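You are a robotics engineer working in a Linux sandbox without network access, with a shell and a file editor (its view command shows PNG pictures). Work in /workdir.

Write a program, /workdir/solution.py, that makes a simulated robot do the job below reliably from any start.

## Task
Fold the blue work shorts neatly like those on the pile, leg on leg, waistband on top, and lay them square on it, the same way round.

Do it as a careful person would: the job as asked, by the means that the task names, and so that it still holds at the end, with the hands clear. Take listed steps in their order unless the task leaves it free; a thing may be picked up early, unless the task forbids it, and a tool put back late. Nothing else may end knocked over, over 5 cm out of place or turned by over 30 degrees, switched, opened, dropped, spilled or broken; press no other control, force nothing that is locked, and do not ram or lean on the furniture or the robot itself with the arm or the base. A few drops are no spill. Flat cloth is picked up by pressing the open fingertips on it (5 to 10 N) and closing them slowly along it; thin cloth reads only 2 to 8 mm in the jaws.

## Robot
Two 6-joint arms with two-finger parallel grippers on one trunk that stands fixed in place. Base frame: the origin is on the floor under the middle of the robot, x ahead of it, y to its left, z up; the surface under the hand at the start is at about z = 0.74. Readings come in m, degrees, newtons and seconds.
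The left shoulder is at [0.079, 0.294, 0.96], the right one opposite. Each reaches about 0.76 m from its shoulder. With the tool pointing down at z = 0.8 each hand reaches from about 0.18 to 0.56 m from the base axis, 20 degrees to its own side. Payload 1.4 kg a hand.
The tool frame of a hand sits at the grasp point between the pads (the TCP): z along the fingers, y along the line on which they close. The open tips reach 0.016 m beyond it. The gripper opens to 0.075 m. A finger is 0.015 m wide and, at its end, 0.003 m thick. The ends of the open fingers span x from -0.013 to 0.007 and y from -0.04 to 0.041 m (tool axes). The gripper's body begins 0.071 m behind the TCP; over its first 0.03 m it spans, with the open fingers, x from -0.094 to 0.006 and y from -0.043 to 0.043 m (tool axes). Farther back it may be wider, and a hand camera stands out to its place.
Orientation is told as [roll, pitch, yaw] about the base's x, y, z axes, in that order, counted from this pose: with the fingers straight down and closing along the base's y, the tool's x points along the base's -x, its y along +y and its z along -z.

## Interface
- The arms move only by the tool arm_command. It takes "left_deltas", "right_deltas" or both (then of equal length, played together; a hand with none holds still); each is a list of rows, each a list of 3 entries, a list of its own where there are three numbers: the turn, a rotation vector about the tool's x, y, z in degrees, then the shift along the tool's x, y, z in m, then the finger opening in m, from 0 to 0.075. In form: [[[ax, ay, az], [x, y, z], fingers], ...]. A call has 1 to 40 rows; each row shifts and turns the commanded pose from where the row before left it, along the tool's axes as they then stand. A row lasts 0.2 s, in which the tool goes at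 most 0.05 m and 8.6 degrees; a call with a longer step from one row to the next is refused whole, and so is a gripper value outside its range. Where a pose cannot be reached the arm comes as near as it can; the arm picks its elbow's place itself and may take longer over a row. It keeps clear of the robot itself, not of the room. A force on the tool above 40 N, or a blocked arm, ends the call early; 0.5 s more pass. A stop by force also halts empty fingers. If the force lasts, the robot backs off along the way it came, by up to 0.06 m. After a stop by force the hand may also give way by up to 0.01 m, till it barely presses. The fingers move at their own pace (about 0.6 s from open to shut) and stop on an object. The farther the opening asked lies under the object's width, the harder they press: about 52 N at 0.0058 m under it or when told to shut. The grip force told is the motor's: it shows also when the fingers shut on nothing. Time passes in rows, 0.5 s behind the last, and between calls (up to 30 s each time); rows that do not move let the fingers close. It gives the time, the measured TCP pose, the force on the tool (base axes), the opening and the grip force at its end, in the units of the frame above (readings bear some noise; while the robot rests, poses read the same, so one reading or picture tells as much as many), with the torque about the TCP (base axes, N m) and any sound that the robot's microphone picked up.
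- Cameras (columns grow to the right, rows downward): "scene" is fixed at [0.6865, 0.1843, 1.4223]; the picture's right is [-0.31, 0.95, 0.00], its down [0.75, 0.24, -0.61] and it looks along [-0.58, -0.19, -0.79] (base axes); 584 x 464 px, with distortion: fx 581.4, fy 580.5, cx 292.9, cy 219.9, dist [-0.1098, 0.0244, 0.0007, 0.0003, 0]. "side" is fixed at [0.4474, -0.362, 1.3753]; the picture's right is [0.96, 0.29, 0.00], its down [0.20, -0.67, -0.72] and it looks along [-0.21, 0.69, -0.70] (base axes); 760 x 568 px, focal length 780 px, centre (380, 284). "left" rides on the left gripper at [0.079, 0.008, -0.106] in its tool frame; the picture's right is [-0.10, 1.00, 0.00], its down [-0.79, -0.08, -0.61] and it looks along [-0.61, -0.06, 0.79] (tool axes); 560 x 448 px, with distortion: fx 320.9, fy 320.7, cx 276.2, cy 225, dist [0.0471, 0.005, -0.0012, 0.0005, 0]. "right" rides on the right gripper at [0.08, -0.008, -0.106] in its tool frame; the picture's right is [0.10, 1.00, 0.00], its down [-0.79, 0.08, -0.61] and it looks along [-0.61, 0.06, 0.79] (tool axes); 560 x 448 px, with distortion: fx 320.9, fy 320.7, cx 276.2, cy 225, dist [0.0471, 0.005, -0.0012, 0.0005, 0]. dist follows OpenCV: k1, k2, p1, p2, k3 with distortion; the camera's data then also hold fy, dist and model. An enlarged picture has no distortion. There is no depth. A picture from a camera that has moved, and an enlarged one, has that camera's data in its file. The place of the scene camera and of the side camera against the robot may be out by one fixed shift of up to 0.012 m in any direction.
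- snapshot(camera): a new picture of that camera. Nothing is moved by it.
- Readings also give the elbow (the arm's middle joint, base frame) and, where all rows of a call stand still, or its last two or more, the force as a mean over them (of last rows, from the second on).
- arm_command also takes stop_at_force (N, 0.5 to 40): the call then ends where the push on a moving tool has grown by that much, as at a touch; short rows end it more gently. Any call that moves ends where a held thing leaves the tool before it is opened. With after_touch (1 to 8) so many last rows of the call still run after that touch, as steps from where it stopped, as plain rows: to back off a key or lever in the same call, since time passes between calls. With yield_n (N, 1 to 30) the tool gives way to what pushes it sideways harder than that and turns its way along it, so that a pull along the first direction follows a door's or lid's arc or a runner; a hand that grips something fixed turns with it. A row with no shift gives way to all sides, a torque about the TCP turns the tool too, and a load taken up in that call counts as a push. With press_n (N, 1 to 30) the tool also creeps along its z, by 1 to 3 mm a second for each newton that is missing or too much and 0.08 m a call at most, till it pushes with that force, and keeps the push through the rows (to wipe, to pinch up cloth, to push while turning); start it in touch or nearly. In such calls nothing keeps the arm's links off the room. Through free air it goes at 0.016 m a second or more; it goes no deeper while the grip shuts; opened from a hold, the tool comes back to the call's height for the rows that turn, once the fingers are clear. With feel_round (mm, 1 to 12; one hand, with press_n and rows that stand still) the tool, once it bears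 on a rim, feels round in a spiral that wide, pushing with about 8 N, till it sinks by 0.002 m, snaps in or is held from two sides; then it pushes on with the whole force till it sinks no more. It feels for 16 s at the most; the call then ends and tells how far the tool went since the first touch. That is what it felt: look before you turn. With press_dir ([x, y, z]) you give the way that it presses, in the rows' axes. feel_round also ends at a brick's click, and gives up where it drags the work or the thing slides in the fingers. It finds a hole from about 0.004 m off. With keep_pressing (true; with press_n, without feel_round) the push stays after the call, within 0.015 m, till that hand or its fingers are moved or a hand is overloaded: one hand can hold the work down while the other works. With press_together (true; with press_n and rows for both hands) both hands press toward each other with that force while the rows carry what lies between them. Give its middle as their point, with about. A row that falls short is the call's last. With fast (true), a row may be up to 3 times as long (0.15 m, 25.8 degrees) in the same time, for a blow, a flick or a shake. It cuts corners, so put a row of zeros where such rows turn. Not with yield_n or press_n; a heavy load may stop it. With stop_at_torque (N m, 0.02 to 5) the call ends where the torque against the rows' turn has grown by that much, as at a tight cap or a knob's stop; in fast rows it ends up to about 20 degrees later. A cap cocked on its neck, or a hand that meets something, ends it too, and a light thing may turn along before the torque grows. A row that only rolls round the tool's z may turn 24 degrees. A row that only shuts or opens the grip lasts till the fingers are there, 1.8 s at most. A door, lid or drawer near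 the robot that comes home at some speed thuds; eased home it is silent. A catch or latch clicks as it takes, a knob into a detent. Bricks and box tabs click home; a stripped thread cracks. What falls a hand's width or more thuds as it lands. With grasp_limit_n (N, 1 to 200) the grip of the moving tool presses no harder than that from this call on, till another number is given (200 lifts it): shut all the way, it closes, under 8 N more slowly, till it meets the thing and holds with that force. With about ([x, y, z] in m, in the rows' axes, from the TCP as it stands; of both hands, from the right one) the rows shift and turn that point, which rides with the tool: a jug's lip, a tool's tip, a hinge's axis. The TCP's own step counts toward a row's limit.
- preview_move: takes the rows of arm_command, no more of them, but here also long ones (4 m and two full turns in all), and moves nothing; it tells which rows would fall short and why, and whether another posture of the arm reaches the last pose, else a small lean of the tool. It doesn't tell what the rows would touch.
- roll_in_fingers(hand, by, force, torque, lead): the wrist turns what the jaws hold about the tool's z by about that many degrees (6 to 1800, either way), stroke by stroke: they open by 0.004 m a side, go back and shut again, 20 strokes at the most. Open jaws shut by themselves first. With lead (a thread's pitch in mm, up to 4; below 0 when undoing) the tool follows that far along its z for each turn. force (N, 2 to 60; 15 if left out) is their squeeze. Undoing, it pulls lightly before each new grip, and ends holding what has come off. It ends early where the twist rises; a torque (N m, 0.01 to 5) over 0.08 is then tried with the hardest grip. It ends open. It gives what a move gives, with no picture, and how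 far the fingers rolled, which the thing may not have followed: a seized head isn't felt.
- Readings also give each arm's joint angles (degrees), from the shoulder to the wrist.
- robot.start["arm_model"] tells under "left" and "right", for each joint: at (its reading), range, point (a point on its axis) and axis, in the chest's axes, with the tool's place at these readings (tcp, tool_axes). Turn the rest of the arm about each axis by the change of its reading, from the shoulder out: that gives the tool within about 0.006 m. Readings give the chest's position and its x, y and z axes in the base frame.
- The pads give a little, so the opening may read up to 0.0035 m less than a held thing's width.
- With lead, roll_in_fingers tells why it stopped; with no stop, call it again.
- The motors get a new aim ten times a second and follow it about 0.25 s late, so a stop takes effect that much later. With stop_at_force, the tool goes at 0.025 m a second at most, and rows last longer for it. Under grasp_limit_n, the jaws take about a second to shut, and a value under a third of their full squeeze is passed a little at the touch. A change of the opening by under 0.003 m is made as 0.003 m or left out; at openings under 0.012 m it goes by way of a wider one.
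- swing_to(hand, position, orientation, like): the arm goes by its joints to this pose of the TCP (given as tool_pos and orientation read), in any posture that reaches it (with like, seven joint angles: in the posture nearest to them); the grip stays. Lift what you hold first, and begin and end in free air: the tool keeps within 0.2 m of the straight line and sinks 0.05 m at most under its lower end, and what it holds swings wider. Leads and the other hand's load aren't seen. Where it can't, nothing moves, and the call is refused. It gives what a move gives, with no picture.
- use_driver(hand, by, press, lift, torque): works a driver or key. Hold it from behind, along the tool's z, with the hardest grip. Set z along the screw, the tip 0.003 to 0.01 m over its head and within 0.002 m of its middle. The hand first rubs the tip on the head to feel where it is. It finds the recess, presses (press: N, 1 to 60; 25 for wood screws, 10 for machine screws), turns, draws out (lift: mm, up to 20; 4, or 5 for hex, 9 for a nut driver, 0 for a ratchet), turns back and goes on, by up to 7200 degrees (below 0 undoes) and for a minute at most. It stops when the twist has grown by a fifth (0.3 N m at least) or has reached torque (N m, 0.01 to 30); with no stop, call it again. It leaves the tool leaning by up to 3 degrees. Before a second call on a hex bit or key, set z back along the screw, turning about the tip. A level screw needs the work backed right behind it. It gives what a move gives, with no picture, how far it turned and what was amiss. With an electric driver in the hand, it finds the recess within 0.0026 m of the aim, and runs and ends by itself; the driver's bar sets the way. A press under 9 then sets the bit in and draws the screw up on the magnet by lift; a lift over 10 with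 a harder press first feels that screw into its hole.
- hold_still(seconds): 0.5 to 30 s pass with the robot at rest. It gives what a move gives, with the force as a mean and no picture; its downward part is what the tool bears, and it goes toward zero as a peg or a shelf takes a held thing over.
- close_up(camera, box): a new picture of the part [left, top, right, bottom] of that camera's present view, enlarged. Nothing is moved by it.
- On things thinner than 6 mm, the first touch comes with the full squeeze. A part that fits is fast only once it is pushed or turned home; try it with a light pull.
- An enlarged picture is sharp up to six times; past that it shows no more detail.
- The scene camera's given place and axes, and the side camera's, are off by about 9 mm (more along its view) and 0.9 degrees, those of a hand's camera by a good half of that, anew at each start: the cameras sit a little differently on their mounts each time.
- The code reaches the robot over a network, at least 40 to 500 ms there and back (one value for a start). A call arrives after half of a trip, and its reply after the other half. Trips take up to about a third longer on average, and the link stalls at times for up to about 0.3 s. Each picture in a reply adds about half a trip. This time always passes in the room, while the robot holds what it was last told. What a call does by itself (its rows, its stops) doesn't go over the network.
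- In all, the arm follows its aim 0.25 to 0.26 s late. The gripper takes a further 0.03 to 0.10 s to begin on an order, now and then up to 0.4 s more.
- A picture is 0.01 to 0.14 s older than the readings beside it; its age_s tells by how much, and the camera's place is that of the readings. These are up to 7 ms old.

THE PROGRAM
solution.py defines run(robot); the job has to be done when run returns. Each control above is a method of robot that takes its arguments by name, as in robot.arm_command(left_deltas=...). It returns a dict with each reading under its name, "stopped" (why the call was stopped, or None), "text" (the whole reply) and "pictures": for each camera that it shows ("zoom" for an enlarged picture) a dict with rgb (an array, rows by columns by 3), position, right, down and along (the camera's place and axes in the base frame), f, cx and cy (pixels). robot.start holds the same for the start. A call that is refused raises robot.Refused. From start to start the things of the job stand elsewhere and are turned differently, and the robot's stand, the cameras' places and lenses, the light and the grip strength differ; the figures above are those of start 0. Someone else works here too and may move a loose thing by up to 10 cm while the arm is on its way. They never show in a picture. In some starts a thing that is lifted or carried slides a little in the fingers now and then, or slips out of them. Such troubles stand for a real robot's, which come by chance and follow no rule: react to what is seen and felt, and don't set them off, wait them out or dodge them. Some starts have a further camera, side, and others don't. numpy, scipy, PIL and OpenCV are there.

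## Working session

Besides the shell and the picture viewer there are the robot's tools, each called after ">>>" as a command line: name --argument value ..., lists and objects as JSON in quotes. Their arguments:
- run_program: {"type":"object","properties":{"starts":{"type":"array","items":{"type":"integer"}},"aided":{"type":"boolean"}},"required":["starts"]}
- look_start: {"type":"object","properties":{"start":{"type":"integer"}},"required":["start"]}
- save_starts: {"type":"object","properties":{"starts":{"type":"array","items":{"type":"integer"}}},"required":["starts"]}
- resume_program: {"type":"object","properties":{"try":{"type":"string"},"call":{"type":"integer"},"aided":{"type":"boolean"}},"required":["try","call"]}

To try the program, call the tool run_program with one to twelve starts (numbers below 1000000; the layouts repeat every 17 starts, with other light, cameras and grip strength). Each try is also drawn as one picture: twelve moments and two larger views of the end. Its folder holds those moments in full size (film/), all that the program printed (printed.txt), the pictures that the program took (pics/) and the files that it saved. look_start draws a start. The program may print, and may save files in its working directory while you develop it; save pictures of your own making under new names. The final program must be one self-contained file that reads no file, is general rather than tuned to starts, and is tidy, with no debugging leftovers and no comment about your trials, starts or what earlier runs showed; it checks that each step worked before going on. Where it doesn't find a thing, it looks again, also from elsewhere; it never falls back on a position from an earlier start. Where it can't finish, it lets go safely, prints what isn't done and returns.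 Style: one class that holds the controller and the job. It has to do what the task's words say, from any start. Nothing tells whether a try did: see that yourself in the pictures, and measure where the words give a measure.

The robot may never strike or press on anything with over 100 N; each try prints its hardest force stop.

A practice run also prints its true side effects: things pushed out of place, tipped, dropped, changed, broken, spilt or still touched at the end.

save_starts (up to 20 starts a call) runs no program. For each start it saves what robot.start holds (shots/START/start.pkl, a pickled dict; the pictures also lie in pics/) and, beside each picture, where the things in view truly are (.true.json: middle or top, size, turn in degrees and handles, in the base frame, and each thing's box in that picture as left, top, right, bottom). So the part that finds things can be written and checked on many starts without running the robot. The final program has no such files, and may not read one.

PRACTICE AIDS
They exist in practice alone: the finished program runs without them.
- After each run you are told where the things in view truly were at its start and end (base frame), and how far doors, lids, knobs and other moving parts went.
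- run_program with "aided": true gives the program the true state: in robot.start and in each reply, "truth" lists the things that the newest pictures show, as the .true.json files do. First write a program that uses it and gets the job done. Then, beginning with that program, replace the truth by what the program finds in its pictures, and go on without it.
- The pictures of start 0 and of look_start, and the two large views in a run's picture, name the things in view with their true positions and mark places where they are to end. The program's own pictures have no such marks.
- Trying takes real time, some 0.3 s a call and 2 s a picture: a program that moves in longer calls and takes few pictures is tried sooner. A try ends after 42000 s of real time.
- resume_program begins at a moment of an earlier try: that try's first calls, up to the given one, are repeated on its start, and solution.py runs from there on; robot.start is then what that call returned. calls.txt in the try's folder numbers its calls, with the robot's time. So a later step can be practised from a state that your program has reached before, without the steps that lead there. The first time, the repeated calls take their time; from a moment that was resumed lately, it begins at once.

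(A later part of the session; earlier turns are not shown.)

```bash
cd /workdir && cat src/b_control.py
```

```text
class ShortsFolder:
    def __init__(self, robot):
        self.robot = robot
        self.last = robot.start
        self.grip = [OPEN, OPEN]
        self.bias = np.zeros(UNKNOWNS)
        self.anchor = [jacobian(hand, *self.reading(hand))[3:] for hand in BOTH]
        self.mount = np.zeros((2, 3))
        self.pile = None

    # Where the hands are, as read and in truth.

    def reading(self, hand):
        name = HANDS[hand]
        axes = Rot.from_euler("xyz", self.last[name + "_orientation"], degrees=True).as_matrix()
        return self.last[name + "_tool_pos"] + axes @ DOWN @ TIPS, axes @ DOWN

    def arm_errors(self, hand, tips, axes):
        """How each unknown turns the hand about its fingertips and shifts them."""
        joints = jacobian(hand, tips, axes)
        joints[..., 3:, :] -= self.anchor[hand]
        errors = np.zeros(joints.shape[:-1] + (UNKNOWNS,))
        errors[..., 12 * hand:12 * hand + 6] = joints * JOINT_SIGMA
        errors[..., 3:, 12 * hand + 6:12 * hand + 9] = SHIFT_SIGMA * np.eye(3)
        return errors

    def now(self):
        """The true states of both hands."""
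        states = []
        for hand in BOTH:
            tips, axes = self.reading(hand)
            error = self.arm_errors(hand, tips, axes) @ self.bias
            states.append(state_of(tips + error[3:], rotation(error[:3]) @ axes))
        return np.array(states)

    def as_read(self, hand, states, rounds=4):
        """The fingertips and axes that the robot reads when the hand is truly in these states."""
        true_tips, true_axes = states[..., :3], tool_axes(states)
        tips, axes = true_tips, true_axes
        for _ in range(rounds):
            error = self.arm_errors(hand, tips, axes) @ self.bias
            tips, axes = true_tips - error[..., 3:], rotation(-error[..., :3]) @ true_axes
        return tips, axes

    def holds(self, hand):
        return self.grip[hand] == 0 and self.last[HANDS[hand] + "_grip_width"] > 0.0008

    # Planning.

    def clearances(self, states, headroom):
        """What is left to the joints' limits, the robot itself, the table and the pile."""
        gaps, arms = [], []
        for hand in BOTH:
            own = states[..., hand, :]
            arm = linkage(hand, *self.as_read(hand, own, rounds=2))
            centres = arm.origins[..., BALL_LINK, :] + np.einsum(
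                "...kij,kj->...ki", arm.frames[..., BALL_LINK, :, :], BALLS[:, :3])
            true = own[..., None, :3] + (HAND_BALLS[:, :3] - TIPS) @ tool_axes(own).swapaxes(-1, -2)
            body, radii = true[..., :-2, :], HAND_BALLS[:-2, 3]
            nearest = [trunk_distance(centres[..., 6:, :]) - BALLS[6:, 3] + 0.003,
                       trunk_distance(true) - HAND_BALLS[:, 3] + 0.012,
                       body[..., 2] - radii - TABLE - headroom + MARGIN]
            if self.pile is not None:
                offsets = np.concatenate([local(self.pile, body), body[..., 2:] - PILE_TOP], -1)
                middle, half_sizes = [0.139, -0.158, -0.1], [0.139, 0.158, 0.1]
                nearest.append(box_distance(offsets - middle, half_sizes) - radii + 0.005)
            gaps += [arm.room] + [gap.min(-1, keepdims=True) for gap in nearest]
            arms.append(centres)
        apart = np.linalg.norm(arms[0][..., None, :] - arms[1][..., None, :, :], axis=-1)
        gaps.append((apart - BALLS[:, 3, None] - BALLS[:, 3]).min(-1) - 0.006)
        return np.concatenate(gaps, -1)

    def plan(self, wanted, weights, smooth=0.0, tie=None, headroom=0.015):
        """The clear path nearest to the wanted one, both as [step, hand, state].

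        weights are the costs of a centimetre or a degree of deviation, smooth those of a change
        in the deviation from step to step, and tie gives further terms to be kept near zero.
        """
        wanted = np.array(wanted, float)
        n = len(wanted)
        scale = np.array([0.01, 0.01, 0.01, 1, 1, 1])
        change = np.kron(np.diff(np.eye(n), axis=0), np.eye(12))
        change *= np.broadcast_to(smooth, (n - 1, 2, 6)).reshape(-1, 1)
        stiffness = change.T @ change + np.diag(np.broadcast_to(weights, wanted.shape).ravel() ** 2)
        probes = 0.05 * np.tile(np.eye(13, 12, -1), n)

        def path(deviation):
            return wanted + deviation.reshape(deviation.shape[:-1] + wanted.shape) * scale

        def faults(deviation):
            terms = gain * np.maximum(MARGIN - self.clearances(path(deviation), headroom), 0)
            return terms if tie is None else np.concatenate([terms, tie(path(deviation))], -1)

        def cost(deviation):
            return deviation @ stiffness @ deviation + (faults(deviation) ** 2).sum()

        x = np.zeros(12 * n)
        for gain in (6e2, 2e3, 8e3):
            damping, least = 0.3, cost(x)
            for _ in range(30):
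                terms = faults(x + probes)
                slope = (terms[1:] - terms[0]).transpose(1, 2, 0) / 0.05
                hessian = stiffness + block_diag(*(slope.transpose(0, 2, 1) @ slope))
                gradient = stiffness @ x + np.einsum("imk,im->ik", slope, terms[0]).ravel()
                gained = 0
                for _ in range(8):
                    trial = x - np.linalg.solve(hessian + damping * np.eye(len(x)), gradient)
                    gained = least - cost(trial)
                    if gained > 0:
                        x, least, damping = trial, least - gained, damping / 3
                        break
                    damping *= 4
                if gained <= 2e-3 * least:
                    break
        return path(x)

    def plan_hands(self, hands, wanted, weights, headroom=0.015):
        """The states in which these hands are as near to wanted as they can be; others stay."""
        moving = np.isin(BOTH, hands)[:, None]
        wanted = np.where(moving, wanted, self.now())
        return self.plan([wanted], np.where(moving, weights, 300), headroom=headroom)[0]

    # Moving.

    def send(self, rows, openings, hands, **options):
        """One call of arm_command. Tells whether all of its rows were played."""
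        for hand in hands:
            tips, axes = self.reading(hand)
            tcp, deltas = tips - axes @ TIPS, []
            for tips, turned, opening in zip(*self.as_read(hand, rows[:, hand]), openings):
                turn = Rot.from_matrix(axes.T @ turned).as_rotvec(degrees=True)
                shift = axes.T @ (tips - turned @ TIPS - tcp)
                deltas.append([turn.tolist(), shift.tolist(), float(opening[hand])])
                tcp, axes = tips - turned @ TIPS, turned
            options[HANDS[hand] + "_deltas"] = deltas
            self.grip[hand] = openings[-1][hand]
        self.last = self.robot.arm_command(**options)
        return not self.last["stopped"] and "out of reach" not in self.last["text"]

    def play(self, path, hands=BOTH, speed=0.04, opening=None, settle=0, **options):
        """Go through the states of a path. After a stop that met nothing, go on to the rest."""
        path, hands = np.array(path), list(hands)
        openings = self.grip.copy() if opening is None else [opening] * 2
        stops = 0
        while True:
            rows, ahead, here = [], [], self.now()
            for i, there in enumerate(path):
                far = np.linalg.norm(there[hands, :3] - here[hands, :3], axis=1).max()
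                turn = tool_axes(here[hands]).swapaxes(1, 2) @ tool_axes(there[hands])
                n = int(max(far / speed, np.degrees(Rot.from_matrix(turn).magnitude().max()) / 7)) + 1
                rows += list(np.linspace(here, there, n + 1)[1:])
                ahead += [i] * n
                here = there
            rows = np.array(rows + [here] * settle)[:40]
            complete = self.send(rows, [openings] * len(rows), hands, **options)
            if complete and len(ahead) <= 40:
                return
            stops += not complete
            if stops > 3 or "force" in (self.last["stopped"] or ""):
                raise RuntimeError("an arm was stopped on its way")
            off = np.abs((rows - self.now())[:len(ahead), hands] * [1, 1, 1, 0.002, 0.002, 0.002])
            reached = ahead[min(off.sum((1, 2)).argmin() + 1, len(ahead) - 1)]
            path = path[min(reached + (stops > 1), len(path) - 1):]

    def travel(self, goal, hands=BOTH, opening=None, height=0.84):
        """Go to goal through free air, not lower than height on the way."""
        start = self.now()
        moving = np.isin(BOTH, hands)
        share = np.clip(np.linspace(-0.125, 1.125, 9), 0, 1)[:, None, None] * moving[:, None]
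        wanted = start + (np.array(goal) - start) * share
        wanted[1:-1, moving, 2] = np.maximum(wanted[1:-1, moving, 2], height)
        weights = np.tile([0.5, 0.5, 2, 0.2, 0.2, 0.2], (9, 2, 1))
        weights[[1, -2], :, :2] = 3
        weights[[0, -1]] = weights[:, ~moving] = 300
        path = self.plan(wanted, weights, [1, 1, 1, 0.4, 0.4, 0.4])
        self.play(path[1:], hands, 0.044, opening, settle=1)

    def press(self, hand, force, rows=None, openings=None):
        """Play rows with one hand while it pushes straight down."""
        rows = np.array([self.now()] * 3) if rows is None else rows
        openings = [self.grip[hand]] * len(rows) if openings is None else openings
        down = -tool_axes(self.now()[hand])[2]
        return self.send(rows, np.c_[openings, openings], [hand], press_n=force,
                         press_dir=down.tolist())

    def touch(self, hand, states, force):
        """Bring the fingertips down on the cloth at states, until they sink no more."""
        self.play([raised(states, 0.008)], [hand], 0.025, settle=1)
        for _ in range(4):
            before = self.now()[hand, 2]
            self.press(hand, force)
            height = self.now()[hand, 2]
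            if before - height < 0.003 or height < states[hand, 2] - 0.003 < before - 0.006:
                return

    def gather(self, hand, force, fixed_finger=0):
        """Shut the jaws slowly along the cloth. The left (1) or right (-1) finger may stay put."""
        for _ in range(3):
            width, states = self.last[HANDS[hand] + "_grip_width"], self.now()
            openings = np.r_[np.arange(width - 0.005, 0.011, -0.005), 0]
            rows = np.array([states] * len(openings))
            travel = np.maximum(width - np.maximum(openings, 0.006), 0) / 2 * fixed_finger
            rows[:, hand, :2] += np.outer(travel, unit(states[hand, 3] + 90))
            rows[1:-1:2, hand, :2] += 0.0004 * unit(states[hand, 3])
            if self.press(hand, force, rows, openings):
                break
        return self.holds(hand)

    def rise(self, hands, height=0.06):
        path = raised(self.now(), height * np.outer([0.3, 1], np.isin(BOTH, hands))[..., None])
        weights = np.where(np.isin(BOTH, hands)[:, None], [1, 1, 5, 0.3, 0.3, 0.3], 300)
        self.play(self.plan(path, weights), hands, 0.03)

    # Seeing.

    def view(self, camera, picture):
        """A picture as a view from where its camera truly is, as far as that is known."""
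        view = make_view(picture)
        view.camera = camera
        if camera in HANDS:
            hand = HANDS.index(camera)
            view.pivot, view.tool = self.reading(hand)
            view.centre = view.centre + view.tool @ self.mount[hand]
            view.errors = self.arm_errors(hand, view.pivot, view.tool)
            view.errors[:3, 12 * hand + 9:12 * hand + 12] = MOUNT_SIGMA * view.tool
            view.noise = np.array([0.005, 0.005, 0.005, 0.002, 0.002, 0.002])
        else:
            view.pivot = view.centre
            view.errors = FIXED_SIGMA[:, None] * np.eye(6, UNKNOWNS, 24 + 6 * FIXED.index(camera))
            view.noise = np.array([0.002, 0.002, 0.002, 0.001, 0.001, 0.001])
        return nudged(view, view.errors @ self.bias)

    def look(self, *cameras):
        cameras = [c for c in cameras or HANDS + FIXED if c in self.robot.start["pictures"]]
        return [self.view(c, self.robot.snapshot(camera=c)["pictures"][c]) for c in cameras]

    def mount_shift(self, views):
        """How far a hand's camera sits from its told place, judged by the open fingertips."""
        view = views[0]
        corners = np.array([[0.007, side * (OPEN / 2 + 0.0028), 0.016] for side in (-1, 1)])
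        corners = view.pivot + (corners - TIPS) @ view.tool.T
        # Only the fingers are dark in all the pictures.
        bright = np.sort([each.bright for each in views], axis=0)[-2]
        found = []
        for left, top in np.round(project(view, corners)).astype(int) - 60:
            patch = bright[top:top + 120, left:left + 120]
            dark = patch < (np.percentile(patch, 1) + np.percentile(patch[:20], 15)) / 2
            dark = cv2.morphologyEx(dark.astype(np.uint8), cv2.MORPH_OPEN, np.ones((3, 3)))
            count, labels, stats, _ = cv2.connectedComponentsWithStats(dark)
            if count < 2:
                return np.zeros(3)
            rows, columns = np.nonzero(labels == 1 + stats[1:, cv2.CC_STAT_AREA].argmax())
            found.append([left + columns[rows < rows.min() + 3].mean(), top + rows.min()])
        result = least_squares(lambda d: (project(view, corners - view.tool @ d) - found).ravel(),
                               np.zeros(3), x_scale=0.001)
        return result.x if result.cost < 15 and np.linalg.norm(result.x) < 0.03 else np.zeros(3)
```

```bash
cd /workdir && cat src/c_job.py
```

```text
    def find(self, outline, pose, part=None, heights=(TABLE, TABLE)):
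        """Where a thing lies now. If it isn't near pose, look for it from other places."""
        views = self.look()
        found = fit(views, outline, pose, heights, part)
        for states in SURVEY[::-1]:
            if found.seen > 0.3 and found.bare < 0.12:
                return found.pose
            free = [hand for hand in BOTH if not self.holds(hand)]
            self.travel(self.plan_hands(free, states, [1, 1, 1, 0.2, 0.2, 0.2]), free, height=0.9)
            views = views[-4:] + self.look()
            guess = search(views, outline, heights[1], pose[2] + np.arange(-30, 31, 5))
            found = max((fit(views, outline, start, heights, part) for start in (pose, guess)),
                        key=lambda result: result.seen - 2 * result.bare)
        raise RuntimeError("the shorts or the pile don't lie as they should")

    def look_at(self, hands, spots, yaws):
        """Take the hands' cameras to where they look down on these spots."""
        wanted = self.now()
        for hand, spot, yaw in zip(hands, spots, yaws):
            wanted[hand] = [*(spot - 0.04 * unit(yaw)), 1.0, yaw, 0, -5]
        goal = self.plan_hands(hands, wanted, [0.6, 0.6, 1.5, 0.1, 0.2, 0.15])
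        self.travel(goal, hands, OPEN, 0.87)

    def survey(self):
        """Find the shorts and the pile, and measure the errors of arms and cameras by them."""
        for _ in range(3):
            self.bias[:], self.mount[:], views = 0, 0, []
            for states in SURVEY:
                self.travel(states, opening=OPEN, height=0.9)
                views += self.look(*HANDS)
            views += self.look(*FIXED)
            for hand in BOTH:
                own = [view for view in views if view.camera == HANDS[hand]]
                self.mount[hand] = self.mount_shift(own)
                for view in own:
                    view.centre = view.centre + view.tool @ self.mount[hand]
            guess = search(views, SPREAD, TABLE, np.arange(-30, 31, 5))
            found = fit(views, SPREAD, guess, doubt=(0.08, 10), learn=True)
            if found.seen > 0.7 and found.bare < 0.1:
                self.bias = found.errors
                views = [nudged(view, view.errors @ self.bias) for view in views]
                self.pile = self.find_pile(views, found.pose)
                return found.pose
        raise RuntimeError("no spread shorts were found")

    def find_pile(self, views, shorts):
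        beside = place(shorts, SPREAD)[:, 1].min()
        guess = search(views, FOLDED, PILE_TOP, np.arange(-20, 21, 5), beside)
        return fit(views, FOLDED, guess, PILE_EDGES).pose

    # Taking hold.

    def aim(self, hand, pose, spot, yaw, opening, finger, lean=25):
        """The states for a pinch whose finger that stays put is as near to spot as it can be."""
        states = self.now()
        states[hand, 3] = pose[2] + yaw
        for _ in range(2):
            middle = place(pose, spot) - finger * opening / 2 * unit(states[hand, 3] + 90)
            states[hand] = [*middle, TABLE, pose[2] + yaw, 0, lean]
            states = self.plan_hands([hand], states, [8, 8, 300, 0.3, 100, 0.15], 0.035)
        return states

    def finger_spot(self, hand, states, pose, opening, finger):
        return local(pose, states[hand, :2] + finger * opening / 2 * unit(states[hand, 3] + 90))

    def take(self, hand, pose, part, spot, yaw, opening):
        """Pinch up the spread shorts with the right finger at spot; gives the spot it holds."""
        for attempt in range(4):
            states = self.aim(hand, pose, spot, yaw, opening, -1)
            states[hand, 2] += 0.05
            self.travel(states, [hand], opening, 0.83)
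            found = fit(self.look(), SPREAD, pose, part=part, doubt=(0.01, 2))
            if found.bare < 0.15:
                self.touch(hand, self.aim(hand, found.pose, spot, yaw, opening, -1), 7 + attempt)
                held = self.finger_spot(hand, self.now(), found.pose, opening, -1)
                if self.gather(hand, 7 + attempt, -1):
                    return held
                self.play([self.now()], [hand], opening=opening)
                opening = min(opening + 0.01, OPEN)
            self.rise([hand], 0.12)
            pose = self.find(SPREAD, pose, part)
        raise RuntimeError("the " + HANDS[hand] + " hand gets no hold of the shorts")

    def take_hem(self, pose):
        """The right hand takes the left leg's outer corner, after sliding it into reach."""
        def corner(points):
            return (points[:, 0] < 0.12) & (points[:, 1] > 0.22)

        opening = self.HEM_OPENING
        spot = np.array([opening + 0.005, 0.297])
        for _ in range(3):
            states = self.aim(RIGHT, pose, spot, 72, opening, -1)
            short = spot[1] - self.finger_spot(RIGHT, states, pose, opening, -1)[1]
            if short < 0.015:
                break
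            self.travel(raised(states, 0.03 * np.c_[[0, 1]]), [RIGHT], 0.04, 0.83)
            self.touch(RIGHT, states, 4)
            slide = (short + 0.03) * unit(pose[2] - 95)
            goal = self.now()
            goal[RIGHT, :2] += slide
            goal = self.plan_hands([RIGHT], goal, [8, 8, 300, 0.3, 100, 0.3], 0.03)
            self.press(RIGHT, 4, np.linspace(self.now(), goal, int(short / 0.012) + 4))
            self.play([goal], [RIGHT], settle=1)
            self.rise([RIGHT], 0.12)
            pose = self.find(SPREAD, pose + np.r_[0.8 * slide, 0], corner)
        return self.take(RIGHT, pose, corner, spot, 72, opening)

    def take_waist(self, pose, hem):
        """The right hand makes room and draws the shorts near; the left takes the waist's edge."""
        def waist(points):
            return (points[:, 0] > 0.3) & (points[:, 1] > -0.05)

        along, opening = self.WAIST_SPOT, self.WAIST_OPENING
        spot = np.array([along, half_width(along) + 0.011 - opening])
        draw = np.clip(np.linalg.norm(place(pose, spot) - SHOULDERS[LEFT, :2]) - 0.63, 0, 0.06)
        pose = pose - np.r_[draw * unit(pose[2]), 0]
        wanted = self.now()
        wanted[LEFT] = [*place(pose, spot), TABLE, pose[2] - 15, 0, 30]
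        wanted[RIGHT, :3] = *place(pose, [hem[0] + 0.005, 0.21]), TABLE + 0.05
        goal = self.plan([wanted], [[8, 8, 300, 0.3, 100, 0.3], [3, 0.8, 3, 0.1, 0.2, 0.1]],
                         headroom=0.035)[0]
        self.rise([RIGHT], 0.02)
        self.play([goal], [RIGHT], 0.025)
        self.keep_hold([RIGHT])
        pose = self.find(SPREAD, pose, waist)
        return pose, self.take(LEFT, pose, waist, spot, self.WAIST_YAW, opening)

    def keep_hold(self, hands):
        if not all(self.holds(hand) for hand in hands):
            raise RuntimeError("the cloth has slipped out of the fingers")

    # The first fold.

    def arc(self, base, held, start):
        """The path on which the hands take the held edge over to the other side of base."""
        share = np.linspace(0, 1, len(ARC))
        wanted = np.zeros((len(ARC), 2, 6))
        for hand, (along, across) in enumerate(held):
            wanted[:, hand, :2] = place(base, np.c_[along + 0 * share, across * ARC[:, 0]])
            wanted[:, hand, 2] = TABLE + across * ARC[:, 1]
            wanted[:, hand, 3] = start[hand, 3] + (base[2] - start[hand, 3]) * share
            wanted[:, hand, 4] = 30 * share
            wanted[:, hand, 5] = start[hand, 5] * (1 - share * (hand == RIGHT))
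        weights = np.tile([2, 1.5, 2, 0.12, 0.1, 0.08], (len(ARC), 2, 1))
        weights[-2:] = [8, 8, 8, 0.2, 0.2, 0.08]
        return self.plan(wanted, weights, [1, 1, 1, 0.3, 0.3, 0.3])

    def find_base(self, base, doubt):
        """Where the right half lies while the hands hold up the left one."""
        seam = np.c_[place(base, [[0.48, 0], [0, 0.035]]), [TABLE, TABLE]]
        sheet = np.linspace(*np.linspace(seam, self.now()[:, :3], 7)[1:].swapaxes(0, 1), 12)
        views = [without(view, sheet.reshape(-1, 3)) for view in self.look()]
        return fit(views, SPREAD, base, part=lambda points: points[:, 1] < -0.01, doubt=doubt).pose

    def fold_leg_on_leg(self, pose):
        """Fold the left half over on the right one; gives the pose of the halved shorts."""
        nearest = max(0.195, pose[0] - 0.055)
        hem = self.take_hem(pose)
        pose, waist = self.take_waist(pose, hem)
        held, start = np.array([waist, hem]), self.now()

        def stretch(base):
            return np.linalg.norm(place(base, waist * [1, -1]) - SHOULDERS[LEFT, :2])

        goal = np.array([nearest, max(pose[1], 0.04 + 0.35 * pose[1]), 0])
        while stretch(goal) > 0.67 and goal[2] < 30:
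            goal[2] += 1
        for _ in range(3):
            here, there = self.now(), self.arc(goal, held, start)[0]
            between = here + (there - here) * [0.15, 0.15, 0.55, 0.4, 0.4, 0.4]
            weights = np.array([300, 1, 300])[:, None, None] * [1, 1, 1, 0.2, 0.2, 0.2]
            self.play(self.plan([here, between, there], weights, 0.1)[1:], speed=0.03, settle=1)
            self.keep_hold(BOTH)
            base = self.find_base(goal - [0, 0.01, 0.2 * goal[2]], (0.03, 6))
            if stretch(base) < 0.7:
                break
            goal[2] += 6
        self.play(self.arc(base, held, start)[1:5], speed=0.03, settle=1)
        self.keep_hold(BOTH)
        base = self.find_base(base, (0.015, 3))
        self.play(self.arc(base, held, start)[5:], speed=0.025, settle=1)
        self.play([self.now()], opening=0.05, settle=1)
        self.rise(BOTH, 0.07)
        return self.find_halved(base)

    def find_halved(self, pose):
        spots = place(pose, [[0.33, 0], [0.15, -0.25]])
        self.look_at(BOTH, spots, [pose[2] - 70, pose[2]])
        return self.find(HALVED, pose, heights=HALVED_EDGES)

    def smooth_edge(self, pose):
        """The left hand holds the fold down while the right one strokes the top layer outward."""
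        for i, along in enumerate(self.STROKES):
            edge = half_width(along)
            spots = place(pose, [[CROSS + 0.02, -0.035], [along, 0.135 - edge]])
            wanted = [[*spots[0], TABLE, pose[2] - 80, 0, 30], [*spots[1], TABLE, pose[2] - 90, 0, -10]]
            weights = np.array([[8, 8, 300, 0.2, 100, 0.2], [8, 2, 300, 0.3, 100, 0.15]])
            if i:
                wanted[LEFT], weights[LEFT] = self.now()[LEFT], 300
            states = self.plan([wanted], weights, headroom=0.035)[0]
            self.travel(raised(states, 0.03), [RIGHT] if i else BOTH, OPEN, 0.8 if i else 0.84)
            if not i:
                self.touch(LEFT, states, 5)
            self.touch(RIGHT, states, 2)
            stroke = np.array([self.now()] * 5)
            length = edge + 0.045 + local(pose, stroke[0, RIGHT])[1]
            stroke[:, RIGHT, :2] += np.outer([0, 0.05, 0.35, 0.7, 1], length * unit(pose[2] - 90))
            stroke[:, RIGHT, 1] = np.maximum(stroke[:, RIGHT, 1], self.pile[1] + 0.035)
            stroke[:, RIGHT, 2] += self.STROKE_GAP
            stroke = self.plan(stroke, [[300] * 6, [8, 2, 300, 0.3, 100, 0.15]], 0.3)
            if self.STROKE_GAP:
                self.play(stroke, [RIGHT], 0.02)
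            else:
                self.press(RIGHT, 1, np.linspace(self.now(), stroke[-1], 10))
            self.rise([RIGHT], 0.06)
        self.rise([LEFT], 0.06)
        return self.find_halved(pose)

    # The second fold.

    def take_across(self, pose):
        """Pinch up both layers at both ends of the second fold; gives the spots held."""
        for attempt in range(3):
            spots = place(pose, [[CROSS, -0.028], [CROSS, 0.032 - half_width(CROSS)]])
            wanted = np.c_[spots, [[TABLE + 0.003, pose[2] - 90, 0, lean] for lean in (35, 0)]]
            states = self.plan([wanted], [20, 20, 300, 1, 100, 0.2], headroom=0.035)[0]
            self.travel(raised(states, 0.04), opening=OPEN)
            if fit(self.look(), HALVED, pose, HALVED_EDGES, doubt=(0.005, 1)).bare < 0.15:
                for hand in BOTH:
                    self.touch(hand, states, 7 + attempt)
                held = local(pose, self.now())
                if all(self.gather(hand, 7 + attempt) for hand in (RIGHT, LEFT)):
                    return held
                self.play([self.now()], opening=OPEN, settle=1)
                self.rise(BOTH)
            pose = self.find_halved(pose)
        raise RuntimeError("the hands get no hold of the halved shorts")

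    def lay_states(self, pose, held, start):
        """The states along LAY for a pair that is to lie at pose."""
        wanted = np.zeros((len(LAY), 2, 6))
        for hand in BOTH:
            wanted[:, hand, :2] = place(pose, np.c_[LAY[:, 0], np.full(len(LAY), held[hand, 1])])
            wanted[:, hand, 2] = PILE_TOP + LAY[:, 1]
            wanted[:, hand, 3] = pose[2] - 90
            wanted[:, hand, 4] = np.linspace(0, self.LAY_LEAN, len(LAY))
            wanted[:, hand, 5] = start[hand, 5]
        return wanted

    def landing(self, held, start):
        """The pose nearest to the pile's that both hands reach, and the tow from there to it."""
        pose, grip = self.pile, [LAY[-1, 0], held[RIGHT, 1]]
        step = 0.015 * unit(self.pile[2] + self.TOW)
        for steps in range(16):
            wanted = self.lay_states(pose, held, start)[-1:]
            states = self.plan(wanted, [10, 10, 10, 0.15, 0.15, 0.15])
            if np.abs(states - wanted)[..., :3].max() < 0.007:
                break
            pose = towed(pose, grip, -step)
        return pose, steps * step

    def carry_path(self, pose, held):
        """Up from the table, over the pile, and down toward the robot, with the fold kept taut."""
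        start = self.now()
        span = np.linalg.norm(start[LEFT, :3] - start[RIGHT, :3]) - 0.002

        def taut(states):
            line = states[..., RIGHT, :3] - states[..., LEFT, :3]
            slack = np.linalg.norm(line, axis=-1, keepdims=True) - span
            twist = states[..., 3] - heading(line)[..., None]
            return np.concatenate([3000 * slack, [0.2, 0.5] * twist], -1)

        lay = self.lay_states(pose, held, start)
        up = start + (lay[0] - start) * np.array([0, 0, 0.03, 0.12, 0.3, 0.55, 0.8])[:, None, None]
        up[..., 2] = start[:, 2] + np.outer([0, 0.25, 0.5, 0.75, 1, 1.05, 1.05], (lay[0] - start)[:, 2])
        wanted = np.r_[up, lay]
        weights = np.tile([0.4, 0.4, 10, 0, 0.12, 0.15], (len(wanted), 2, 1))
        weights[0], weights[-1, :, :2] = 300, 10
        smooth = np.tile([1.5, 1.5, 3, 0.5, 0.5, 0.5], (len(wanted) - 1, 2, 1))
        smooth[len(up):, :, :2] = np.linspace(2, 6, len(lay) - 1)[:, None, None]
        path = self.plan(wanted, weights, smooth, taut)
        return path[1:len(up) + 1], path[len(up) + 1:]

    def look_at_pile(self):
        self.look_at([RIGHT], [place(self.pile, FOLDED_MIDDLE)], [self.pile[2] - 70])

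    def fold_onto_pile(self, pose):
        self.look_at_pile()
        self.pile = self.find(FOLDED, self.pile, heights=PILE_EDGES)
        held = self.take_across(pose)
        pose, tow = self.landing(held, self.now())
        carry, lay = self.carry_path(pose, held)
        self.play(carry, speed=0.035, settle=3)
        self.keep_hold(BOTH)
        self.play(lay, speed=0.025, settle=1)
        self.let_go([LEFT])
        if tow.any():
            goal = self.now()
            goal[RIGHT, :2] = place(self.pile, [LAY[-1, 0], held[RIGHT, 1]])
            goal[RIGHT, 3] = self.pile[2] - 90
            self.play(self.plan_hands([RIGHT], goal, [10, 10, 10, 0.2, 0.2, 0.2])[None], [RIGHT],
                      0.015, settle=1)
        self.let_go([RIGHT])

    def let_go(self, hands):
        self.play([self.now()], hands, opening=0.06, settle=1)
        self.rise(hands, 0.07)

    def run(self):
        try:
            pose = self.fold_leg_on_leg(self.survey())
            self.fold_onto_pile(self.smooth_edge(pose))
            self.travel(self.plan_hands([LEFT], SURVEY[-1], 1), [LEFT], OPEN, 0.88)
            self.look_at_pile()
            self.look()
        except (RuntimeError, self.robot.Refused) as trouble:
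            print("Not done:", trouble)

    HEM_OPENING = 0.06
    WAIST_SPOT, WAIST_OPENING, WAIST_YAW = 0.43, 0.045, -20
    STROKES, STROKE_GAP = (0.33, 0.2), 0.004
    LAY_LEAN, TOW = 20, -120


def run(robot):
    ShortsFolder(robot).run()
```

```bash
cd /workdir && cat dev/build.py dev/spy.py dev/v1.py dev/lp.py
```

```text
import pickle,numpy as np,glob
def fp(st): return tuple(float(x) for x in np.round(st['pictures']['scene']['position'],4))+(round(float(st['pictures']['scene']['rgb'].mean()),1),)
def source(): return ''.join(open(f).read() for f in sorted(glob.glob('/workdir/src/*.py')))
def build(V={},watch=(),extra=''):
    VARS={fp(pickle.load(open(f'/workdir/shots/{n}/start.pkl','rb'))):v for n,v in V.items()}
    open('/workdir/solution.py','w').write(source()+open('/workdir/dev/spy.py').read()+extra+f'VARS={VARS}\nWATCH={list(watch)}\n')
def final(): open('/workdir/solution.py','w').write(source())


# ---- development wrapper
import pickle, sys, time
np.set_printoptions(suppress=True, precision=3, linewidth=200)
SKIP = {'arm_command', 'snapshot', 'fit', 'plan', 'plan_hands', '<lambda>', 'send', 'play', 'travel', 'press', 'look', 'call', '<listcomp>', '<genexpr>', 'inner', 'look_at', 'after'}
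def where(n=2):
    f = sys._getframe(1); out = []
    while f and len(out) < n:
        if f.f_code.co_name not in SKIP: out.append(f.f_code.co_name)
        f = f.f_back
    return '<'.join(out)
class Spy:
    def __init__(s, robot):
        s.r = robot; s.start = robot.start; s.Refused = robot.Refused; s.n = 0; s.log = []; s.f = open('log.txt', 'w'); s.t0 = time.time(); s.truth = {}
        s.note(robot.start)
    def note(s, o):
        for i, t in enumerate(o.get('truth') or []): s.truth[t['name'] + ('_top' if 'folded' in t['name'] and t['centre'][2] > 0.757 else '')] = t
    def say(s, *a): print(*a, file=s.f, flush=True)
    def arm_command(s, **kw):
        o = s.r.arm_command(**kw); s.n += 1; s.c.last = o; S = s.c.now()
        s.say('#%d %s t=%.0f w=%.0f' % (s.n, where(), o['time_s'], time.time() - s.t0), *['| %s %s %s F%s w%.4f' % (h[0], S[k, :3], S[k, 3:].round(0), np.round(o[h + '_wrist_force']), o[h + '_grip_width']) for k, h in enumerate(HANDS) if h + '_deltas' in kw], o['stopped'] or '')
        for l in o['text'].split('\n'):
            if 'of reach' in l or 'sound' in l: s.say('    !', l[:250])
        return o
    def snapshot(s, camera):
        o = s.r.snapshot(camera=camera); s.n += 1; s.note(o)
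        s.log.append(dict(n=s.n, cam=camera, tag=where(), pic=o['pictures'][camera], read={k: v for k, v in s.c.last.items() if k != 'pictures'}, truth=list(s.truth.values()), bias=s.c.bias.copy(), mount=s.c.mount.copy(), pile=s.c.pile))
        return o
    def shorts(s):
        t = s.truth.get('blue work shorts')
        if not t: return ''
        K = np.array(t['own_corners']); a = heading(K[2, :2] - K[1, :2]) - heading(np.array([0.48, 0.118])); b = np.r_[K[1, :2] - place([0, 0, a], [0, -0.317]), a]
        return 'true base %s corners %s neck %s top %.3f' % (b, ' '.join(str(local(b, k)) for k in K[[0, 3]]), local(b, t['neck']), t['top_z'])
    def pile(s):
        t = s.truth.get('folded blue shorts_top')
        if t: a = t['yaw'] + 90; return np.r_[t['centre'][:2] - place([0, 0, a], [0.139, -0.1585]), a]
    def packet(s):
        t, p = s.truth.get('blue work shorts'), s.pile()
        if t and p is not None: return 'hems %s waist %s neck %s box %s top %.3f' % tuple([' '.join(str(np.round(1000 * local(p, k)).astype(int)) for k in K) for K in (t['own_corners'][:2], t['own_corners'][2:], [t['neck']], t['corners'])] + [t['top_z']])
_fit = fit
def run(robot):
    global fit
    spy = Spy(robot); c = spy.c = ShortsFolder(spy)
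    if type(robot).__name__ == 'Fake': robot.attach(c)
    st = robot.start; key = tuple(np.round(st['pictures']['scene']['position'], 4)) + (st['pictures']['scene']['rgb'].mean(),)
    V = VARS[min(VARS, key=lambda k: np.abs(np.array(k) - key).sum())] if VARS else {}
    spy.say('variant', V); vars(c).update(V)
    def fit(views, outline, pose, *a, **kw):
        r = _fit(views, outline, pose, *a, **kw)
        spy.say('    fit@%d %s' % (spy.n, where()), r.pose, 'from', np.array(pose), 'seen %.2f bare %.2f |' % (r.seen, r.bare), spy.pile() if outline is FOLDED else spy.shorts()); return r
    def watch(name, cams=()):
        f = getattr(c, name)
        def inner(*a, **kw):
            if cams and name == 'let_go': c.look(*cams)
            r = f(*a, **kw)
            if name in ('take', 'take_across', 'landing'): spy.say('    ', name, r)
            if name == 'survey': spy.say('    joints', np.degrees(c.bias[:24].reshape(2, 12)[:, :6] * JOINT_SIGMA).round(1).tolist(), 'mount', (1000 * c.mount).round(1).tolist())
            if cams and name != 'let_go': c.look(*cams)
            return r
        setattr(c, name, inner)
    for name in ('take', 'take_across', 'landing', 'survey'): watch(name)
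    for name, cams in WATCH: watch(name, cams)
    _plan = c.plan
    def plan(wanted, weights, *a, **kw):
        S = _plan(wanted, weights, *a, **kw); M = c.clearances(S, kw.get('headroom', 0.015))
        if M.min() < 0.011: spy.say('    tight', where(3), [int(i) for i in np.unravel_index(M.argmin(), M.shape)], '%.3f' % M.min())
        return S
    c.plan = plan
    try: c.run()
    except Exception:
        import traceback; spy.say(traceback.format_exc()); print('EXC', traceback.format_exc()[-200:])
    finally:
        pickle.dump(spy.log, open('log.pkl', 'wb')); spy.say('END', spy.packet()); print(V, 't=%.0f' % c.last['time_s'], spy.packet()); fit = _fit
import sys;sys.path.insert(0,'dev');from build import *
A,B,C=(0.2,),(0.33,0.2),(0.2,0.33,0.09)
V={0:dict(STROKES=B,STROKE_GAP=0.003),2:dict(STROKES=A,STROKE_GAP=0.003),7:dict(STROKES=C,STROKE_GAP=0.003),5:dict(STROKES=B,STROKE_GAP=0.007),
6:dict(STROKES=A,STROKE_GAP=0.007),11:dict(STROKES=B,STROKE_GAP=0),14:dict(STROKES=A,STROKE_GAP=0),15:dict(STROKES=C,STROKE_GAP=0.005),
4:dict(STROKES=B,STROKE_GAP=0.004,TOW=-120),13:dict(STROKES=A,STROKE_GAP=0.002,TOW=-100),1:dict(STROKES=B,STROKE_GAP=0.002,TOW=-135),8:dict(STROKES=C,STROKE_GAP=0)}
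for n in (0,6,14,4): V[n].update(WAIST_SPOT=0.455,WAIST_YAW=-5)
for n in (7,15,13): V[n].update(WAIST_SPOT=0.39,WAIST_YAW=-22)
build(V,[('let_go',('scene','side','left','right')),('rise',('right','scene','side')),('keep_hold',('scene','side'))])
"""lp.py W COLS run:idx,idx,... : pictures from log.pkl ; run:f3 film frame"""
import sys,pickle,glob,cv2
sys.path.insert(0,'/workdir/dev');from mont import mont
ims=[]
for a in sys.argv[3:]:
    run,ix=a.split(':');run='/workdir/runs/'+run.replace('_','_start')
    for i in ix.split(','):
        if i[0]=='f': f=sorted(glob.glob(run+'/film/*'))[int(i[1:])];im=cv2.imread(f);t=f.split('/')[-1]
        else:
            L=pickle.load(open(run+'/log.pkl','rb'));e=L[int(i)] if i[0]!='n' else [e for e in L if e['n']==int(i[1:])][0];im=e['pic']['rgb'][...,::-1].copy();t=f"{e['cam']} #{e['n']}"
        cv2.putText(im,a.split(':')[0]+' '+t,(4,22),0,0.7,(0,0,255),2);ims.append(im)
mont(ims,'/workdir/tmp/a.png',int(sys.argv[1]),int(sys.argv[2]))
```

```bash
cd /workdir && ls runs/015_start0 runs/015_start0/film && cat runs/015_start0/log.txt | cut -c1-230 | grep -v "survey" | head -120
```

```text
runs/015_start0:
calls.txt
film
film.png
log.pkl
log.txt
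pics
printed.txt
solution.py

runs/015_start0/film:
00_0s.png
01_25s.png
02_38s.png
03_50s.png
04_62s.png
05_70s.png
06_80s.png
07_103s.png
08_116s.png
09_146s.png
10_154s.png
11_166s.png
variant {'STROKES': (0.33, 0.2), 'STROKE_GAP': 0.003, 'WAIST_SPOT': 0.455, 'WAIST_YAW': -5}
    joints [[0.5, 0.3, -0.0, -0.3, 1.7, 1.7], [-0.3, 0.0, 0.0, 1.8, 0.7, -3.8]] mount [[-0.5, -1.0, -0.6], [-3.8, 6.9, 2.4]]
#18 take_hem<fold_leg_on_leg t=30 w=74 | r [0.246 0.318 0.777] [84. -0. 36.] F[ -1. -10.   1.] w0.0400 
#19 touch<take_hem t=32 w=89 | r [0.248 0.321 0.758] [84. -0. 36.] F[-2. -8.  8.] w0.0400 
#20 touch<take_hem t=33 w=130 | r [0.248 0.321 0.759] [84. -0. 36.] F[-2. -6.  5.] w0.0400 
#21 take_hem<fold_leg_on_leg t=36 w=242 | r [0.248 0.239 0.756] [82. -0. 39.] F[1. 6. 5.] w0.0400 
#22 take_hem<fold_leg_on_leg t=36 w=275 | r [0.244 0.213 0.755] [82. -0. 32.] F[1. 6. 4.] w0.0400 
#23 rise<take_hem t=38 w=321 | r [0.242 0.201 0.86 ] [82.  0. 26.] F[ 1.  0. -3.] w0.0400 
    fit@30 find<take_hem [ 0.248 -0.027 15.876] from [ 0.185  0.008 -0.301] seen 1.00 bare 0.00 | true base [0.194 0.089 0.225] corners [-0.031  0.186] [0.461 0.195] neck [0.48 0.  ] top 0.780
#31 take<take_hem t=42 w=340 | r [0.244 0.279 0.795] [82. -0. 27.] F[1. 3. 0.] w0.0600 
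    fit@35 take<take_hem [ 0.25  -0.027 16.658] from [ 0.248 -0.027 15.876] seen 0.93 bare 0.00 | true base [0.194 0.089 0.225] corners [-0.031  0.186] [0.461 0.195] neck [0.48 0.  ] top 0.780
#36 touch<take t=44 w=362 | r [0.243 0.278 0.756] [82. -0. 26.] F[0. 0. 9.] w0.0600 
#37 touch<take t=46 w=391 | r [0.243 0.278 0.756] [82.  0. 27.] F[2. 3. 9.] w0.0600 
#38 gather<take t=48 w=464 | r [0.266 0.285 0.755] [82.  1. 28.] F[-4. -7.  7.] w0.0046 
     take [0.108 0.282]
#39 rise<take_waist t=49 w=499 | r [0.267 0.272 0.762] [82.  0. 27.] F[ 4.  9. -2.] w0.0046 
#43 take_waist<fold_leg_on_leg t=51 w=544 | r [0.307 0.29  0.789] [85.  2. 52.] F[ 3.  6. -2.] w0.0046 
    fit@49 find<take_waist [0.194 0.037 5.878] from [ 0.193  0.092 -0.301] seen 0.90 bare 0.00 | true base [0.193 0.089 0.449] corners [0.07  0.208] [0.46  0.195] neck [0.479 0.   ] top 0.802
#50 take<take_waist t=56 w=683 | l [0.627 0.268 0.793] [-0. -0. 26.] F[-4.  1.  2.] w0.0451 
    fit@54 take<take_waist [0.193 0.039 6.046] from [0.194 0.037 5.878] seen 0.83 bare 0.00 | true base [0.193 0.089 0.449] corners [0.07  0.208] [0.46  0.195] neck [0.479 0.   ] top 0.803
#55 touch<take t=58 w=743 | l [0.628 0.273 0.75 ] [ 1.  0. 26.] F[-4.  0.  1.] w0.0451 
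#56 touch<take t=59 w=773 | l [0.629 0.273 0.743] [ 1.  0. 26.] F[ 2. -1.  6.] w0.0451 
#57 touch<take t=60 w=805 | l [0.631 0.272 0.742] [ 1.  0. 27.] F[-5.  0.  9.] w0.0451 
#58 gather<take t=62 w=860 | l [0.635 0.257 0.743] [ 2.  1. 28.] F[-4.  2.  9.] w0.0053 
     take [0.458 0.163]
#59 fold_leg_on_leg<run t=64 w=923 | l [0.583 0.302 0.831] [-0. -5. 32.] F[ 5. -0. -3.] w0.0053 | r [0.238 0.249 0.914] [86. -1. 57.] F[ 2.  4. -1.] w0.0044 
    fit@65 find_base<fold_leg_on_leg [ 0.174  0.076 10.552] from [ 0.195  0.043 16.   ] seen 0.85 bare 0.00 | true base [ 0.174  0.075 11.045] corners [0.073 0.174] [0.461 0.143] neck [ 0.478 -0.001] top 0.929
#66 fold_leg_on_leg<run t=69 w=1049 | l [0.636 0.088 0.852] [-0. 10. 42.] F[-3.  1.  0.] w0.0053 | r [ 0.308 -0.025  0.928] [44. 16. 27.] F[5. 3. 0.] w0.0044 
    fit@72 find_base<fold_leg_on_leg [ 0.173  0.077 10.548] from [ 0.174  0.076 10.552] seen 0.41 bare 0.00 | true base [ 0.175  0.075 10.834] corners [ 0.087 -0.102] [ 0.469 -0.077] neck [ 0.481 -0.002] top 0.943
#73 fold_leg_on_leg<run t=73 w=1161 | l [0.654 0.001 0.756] [-10.  13.  48.] F[-12.   4.   5.] w0.0053 | r [ 0.338 -0.174  0.762] [13. 31.  4.] F[-1.  1.  2.] w0.0046 
#74 fold_leg_on_leg<run t=74 w=1209 | l [0.659 0.002 0.759] [-10.  13.  49.] F[-7.  5.  2.] w0.0501 | r [ 0.325 -0.178  0.762] [11. 31.  1.] F[-3.  1.  1.] w0.0501 
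#75 rise<fold_leg_on_leg t=75 w=1247 | l [0.657 0.006 0.824] [-10.  13.  50.] F[ 2. -3. -2.] w0.0501 | r [ 0.324 -0.177  0.83 ] [10. 31.  0.] F[-0.  0. -2.] w0.0501 
#79 find_halved<fold_leg_on_leg t=80 w=1279 | l [0.465 0.175 0.999] [-61.   7.   9.] F[ 4. -2.  3.] w0.0750 | r [ 0.326 -0.149  1.   ] [10.  1.  1.] F[-2. -2. -2.] w0.0750 
    fit@83 find<find_halved [0.181 0.085 8.431] from [ 0.173  0.077 10.548] seen 0.77 bare 0.07 | true base [ 0.176  0.075 10.729] corners [ 0.099 -0.217] [ 0.475 -0.178] neck [ 0.479 -0.013] top 0.783
#84 smooth_edge<run t=86 w=1298 | l [0.405 0.085 0.774] [-72.   1.  29.] F[0. 1. 2.] w0.0750 | r [0.523 0.011 0.772] [-81.  -0. -10.] F[-4. -2.  1.] w0.0750 
#85 touch<smooth_edge t=86 w=1318 | l [0.404 0.082 0.749] [-72.  -0.  30.] F[-3.  3.  2.] w0.0750 
#86 touch<smooth_edge t=88 w=1361 | l [0.405 0.081 0.746] [-72.   0.  31.] F[-4.  2. 10.] w0.0750 
#87 touch<smooth_edge t=89 w=1400 | l [0.405 0.081 0.746] [-72.   0.  31.] F[-4.  2.  7.] w0.0750 
#88 touch<smooth_edge t=90 w=1431 | r [0.525 0.012 0.75 ] [-81.  -0. -10.] F[-8. -4.  2.] w0.0750 
#89 touch<smooth_edge t=91 w=1469 | r [0.525 0.013 0.748] [-81.  -0. -10.] F[-4. -4.  3.] w0.0750 
#90 smooth_edge<run t=94 w=1580 | r [ 0.551 -0.165  0.748] [-82.  -0. -10.] F[ 8.  0. -2.] w0.0750 
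#91 rise<smooth_edge t=95 w=1621 | r [ 0.55  -0.165  0.807] [-82.  -0. -10.] F[-2. -1. -2.] w0.0750 
#95 smooth_edge<run t=98 w=1707 | r [ 0.402 -0.046  0.773] [-83.   1. -17.] F[-0. -0.  2.] w0.0750 
#96 touch<smooth_edge t=99 w=1734 | r [ 0.401 -0.044  0.749] [-84.  -0. -18.] F[ 0. -0.  3.] w0.0750 
#97 touch<smooth_edge t=100 w=1771 | r [ 0.4   -0.043  0.747] [-84.  -0. -18.] F[-0. -1.  4.] w0.0750 
#98 smooth_edge<run t=103 w=1869 | r [ 0.425 -0.214  0.748] [-84.  -0. -17.] F[-3.  0.  2.] w0.0750 
#99 rise<smooth_edge t=105 w=1908 | r [ 0.424 -0.213  0.805] [-84.  -0. -17.] F[ 3. -1. -2.] w0.0750 
#103 rise<smooth_edge t=106 w=1947 | l [0.403 0.082 0.801] [-72.  -0.  30.] F[ 1. -1. -3.] w0.0750 
#107 find_halved<smooth_edge t=112 w=1958 | l [0.484 0.169 1.   ] [-63.   9.  10.] F[-5.  2. -3.] w0.0750 | r [ 0.324 -0.146  0.999] [7. 2. 0.] F[ 1.  0. -2.] w0.0750 
    fit@111 find<find_halved [ 0.181  0.063 10.223] from [0.181 0.085 8.431] seen 0.70 bare 0.08 | true base [ 0.177  0.076 10.316] corners [ 0.125 -0.244] [ 0.475 -0.197] neck [ 0.476 -0.018] top 0.770
#112 look_at_pile<fold_onto_pile t=116 w=1969 | r [ 0.374 -0.363  1.001] [-65.   2.  -1.] F[-5.  2. -3.] w0.0750 
    fit@116 find<fold_onto_pile [ 0.264 -0.268  5.258] from [ 0.26  -0.269  4.607] seen 0.91 bare 0.01 | [ 0.264 -0.271  6.   ]
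#117 take_across<fold_onto_pile t=120 w=1980 | l [0.382 0.073 0.785] [-79.  -1.  34.] F[ 0. -0.  2.] w0.0750 | r [ 0.425 -0.151  0.787] [-80.  -0.  -0.] F[-1. -1.  2.] w0.0750 
    fit@121 take_across<fold_onto_pile [0.18  0.065 9.987] from [ 0.181  0.063 10.223] seen 0.62 bare 0.06 | true base [ 0.177  0.076 10.316] corners [ 0.125 -0.244] [ 0.475 -0.197] neck [ 0.476 -0.018] top 0.770
#122 touch<take_across t=122 w=1995 | l [0.382 0.071 0.752] [-80.   0.  35.] F[-3.  1.  2.] w0.0750 
#123 touch<take_across t=123 w=2019 | l [0.385 0.068 0.747] [-80.   1.  36.] F[-2.  1.  9.] w0.0750 
#124 touch<take_across t=124 w=2044 | l [0.386 0.068 0.747] [-80.   1.  36.] F[-4.  2.  9.] w0.0750 
#125 touch<take_across t=125 w=2074 | r [ 0.423 -0.152  0.754] [-80.   0.  -0.] F[ 1. -1.  1.] w0.0750 
#126 touch<take_across t=126 w=2108 | r [ 0.422 -0.153  0.745] [-80.  -0.  -0.] F[-4. -1.  2.] w0.0750 
#127 touch<take_across t=127 w=2143 | r [ 0.422 -0.152  0.743] [-80.  -0.  -0.] F[-3. -2.  9.] w0.0750 
#128 gather<take_across t=136 w=2393 | r [ 0.422 -0.148  0.743] [-80.   0.  -1.] F[ 1.  0. 10.] w0.0074 
#129 gather<take_across t=140 w=2561 | l [0.397 0.06  0.746] [-80.   3.  38.] F[-2.  4. 12.] w0.0060 
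     take_across [[ 0.203 -0.032]
 [ 0.199 -0.254]]
     landing (array([ 0.264, -0.268,  5.258]), array([-0., -0.]))
#130 fold_onto_pile<run t=146 w=2730 | l [ 0.534 -0.243  0.998] [-72.  13.  71.] F[-5.  6. -2.] w0.0055 | r [ 0.566 -0.447  1.038] [-81.  28.  11.] F[-0.  1.  0.] w0.0069 
#133 fold_onto_pile<run t=150 w=2909 | l [ 0.308 -0.312  0.797] [-79.  28.  51.] F[-1.  7.  3.] w0.0055 | r [ 0.327 -0.514  0.792] [-84.  33.   2.] F[1. 1. 1.] w0.0069 
#138 let_go<fold_onto_pile t=153 w=3021 | l [ 0.312 -0.313  0.801] [-78.  28.  53.] F[ 2. -4.  1.] w0.0600 
#139 rise<let_go t=154 w=3071 | l [ 0.306 -0.315  0.863] [-80.  28.  51.] F[-1.  2. -3.] w0.0600 
#147 let_go<fold_onto_pile t=156 w=3148 | r [ 0.326 -0.513  0.79 ] [-84.  33.   2.] F[ 0.  1. -0.] w0.0598 
#148 rise<let_go t=157 w=3158 | r [ 0.324 -0.513  0.86 ] [-84.  33.   2.] F[ 1.  1. -4.] w0.0598 
#152 run<run t=163 w=3173 | l [0.435 0.369 1.004] [-78.   8.  24.] F[-4. -1. -2.] w0.0750 
#153 look_at_pile<run t=165 w=3179 | r [ 0.376 -0.358  1.   ] [-65.   3.  -1.] F[-4.  1. -4.] w0.0747 
END hems [ 163 -304] [ 212 -290] waist [ 306 -167] [ 301 -169] neck [285  12] box [ 40 -13] [  22 -296] [ 216 -285] [285  16] top 0.808
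```

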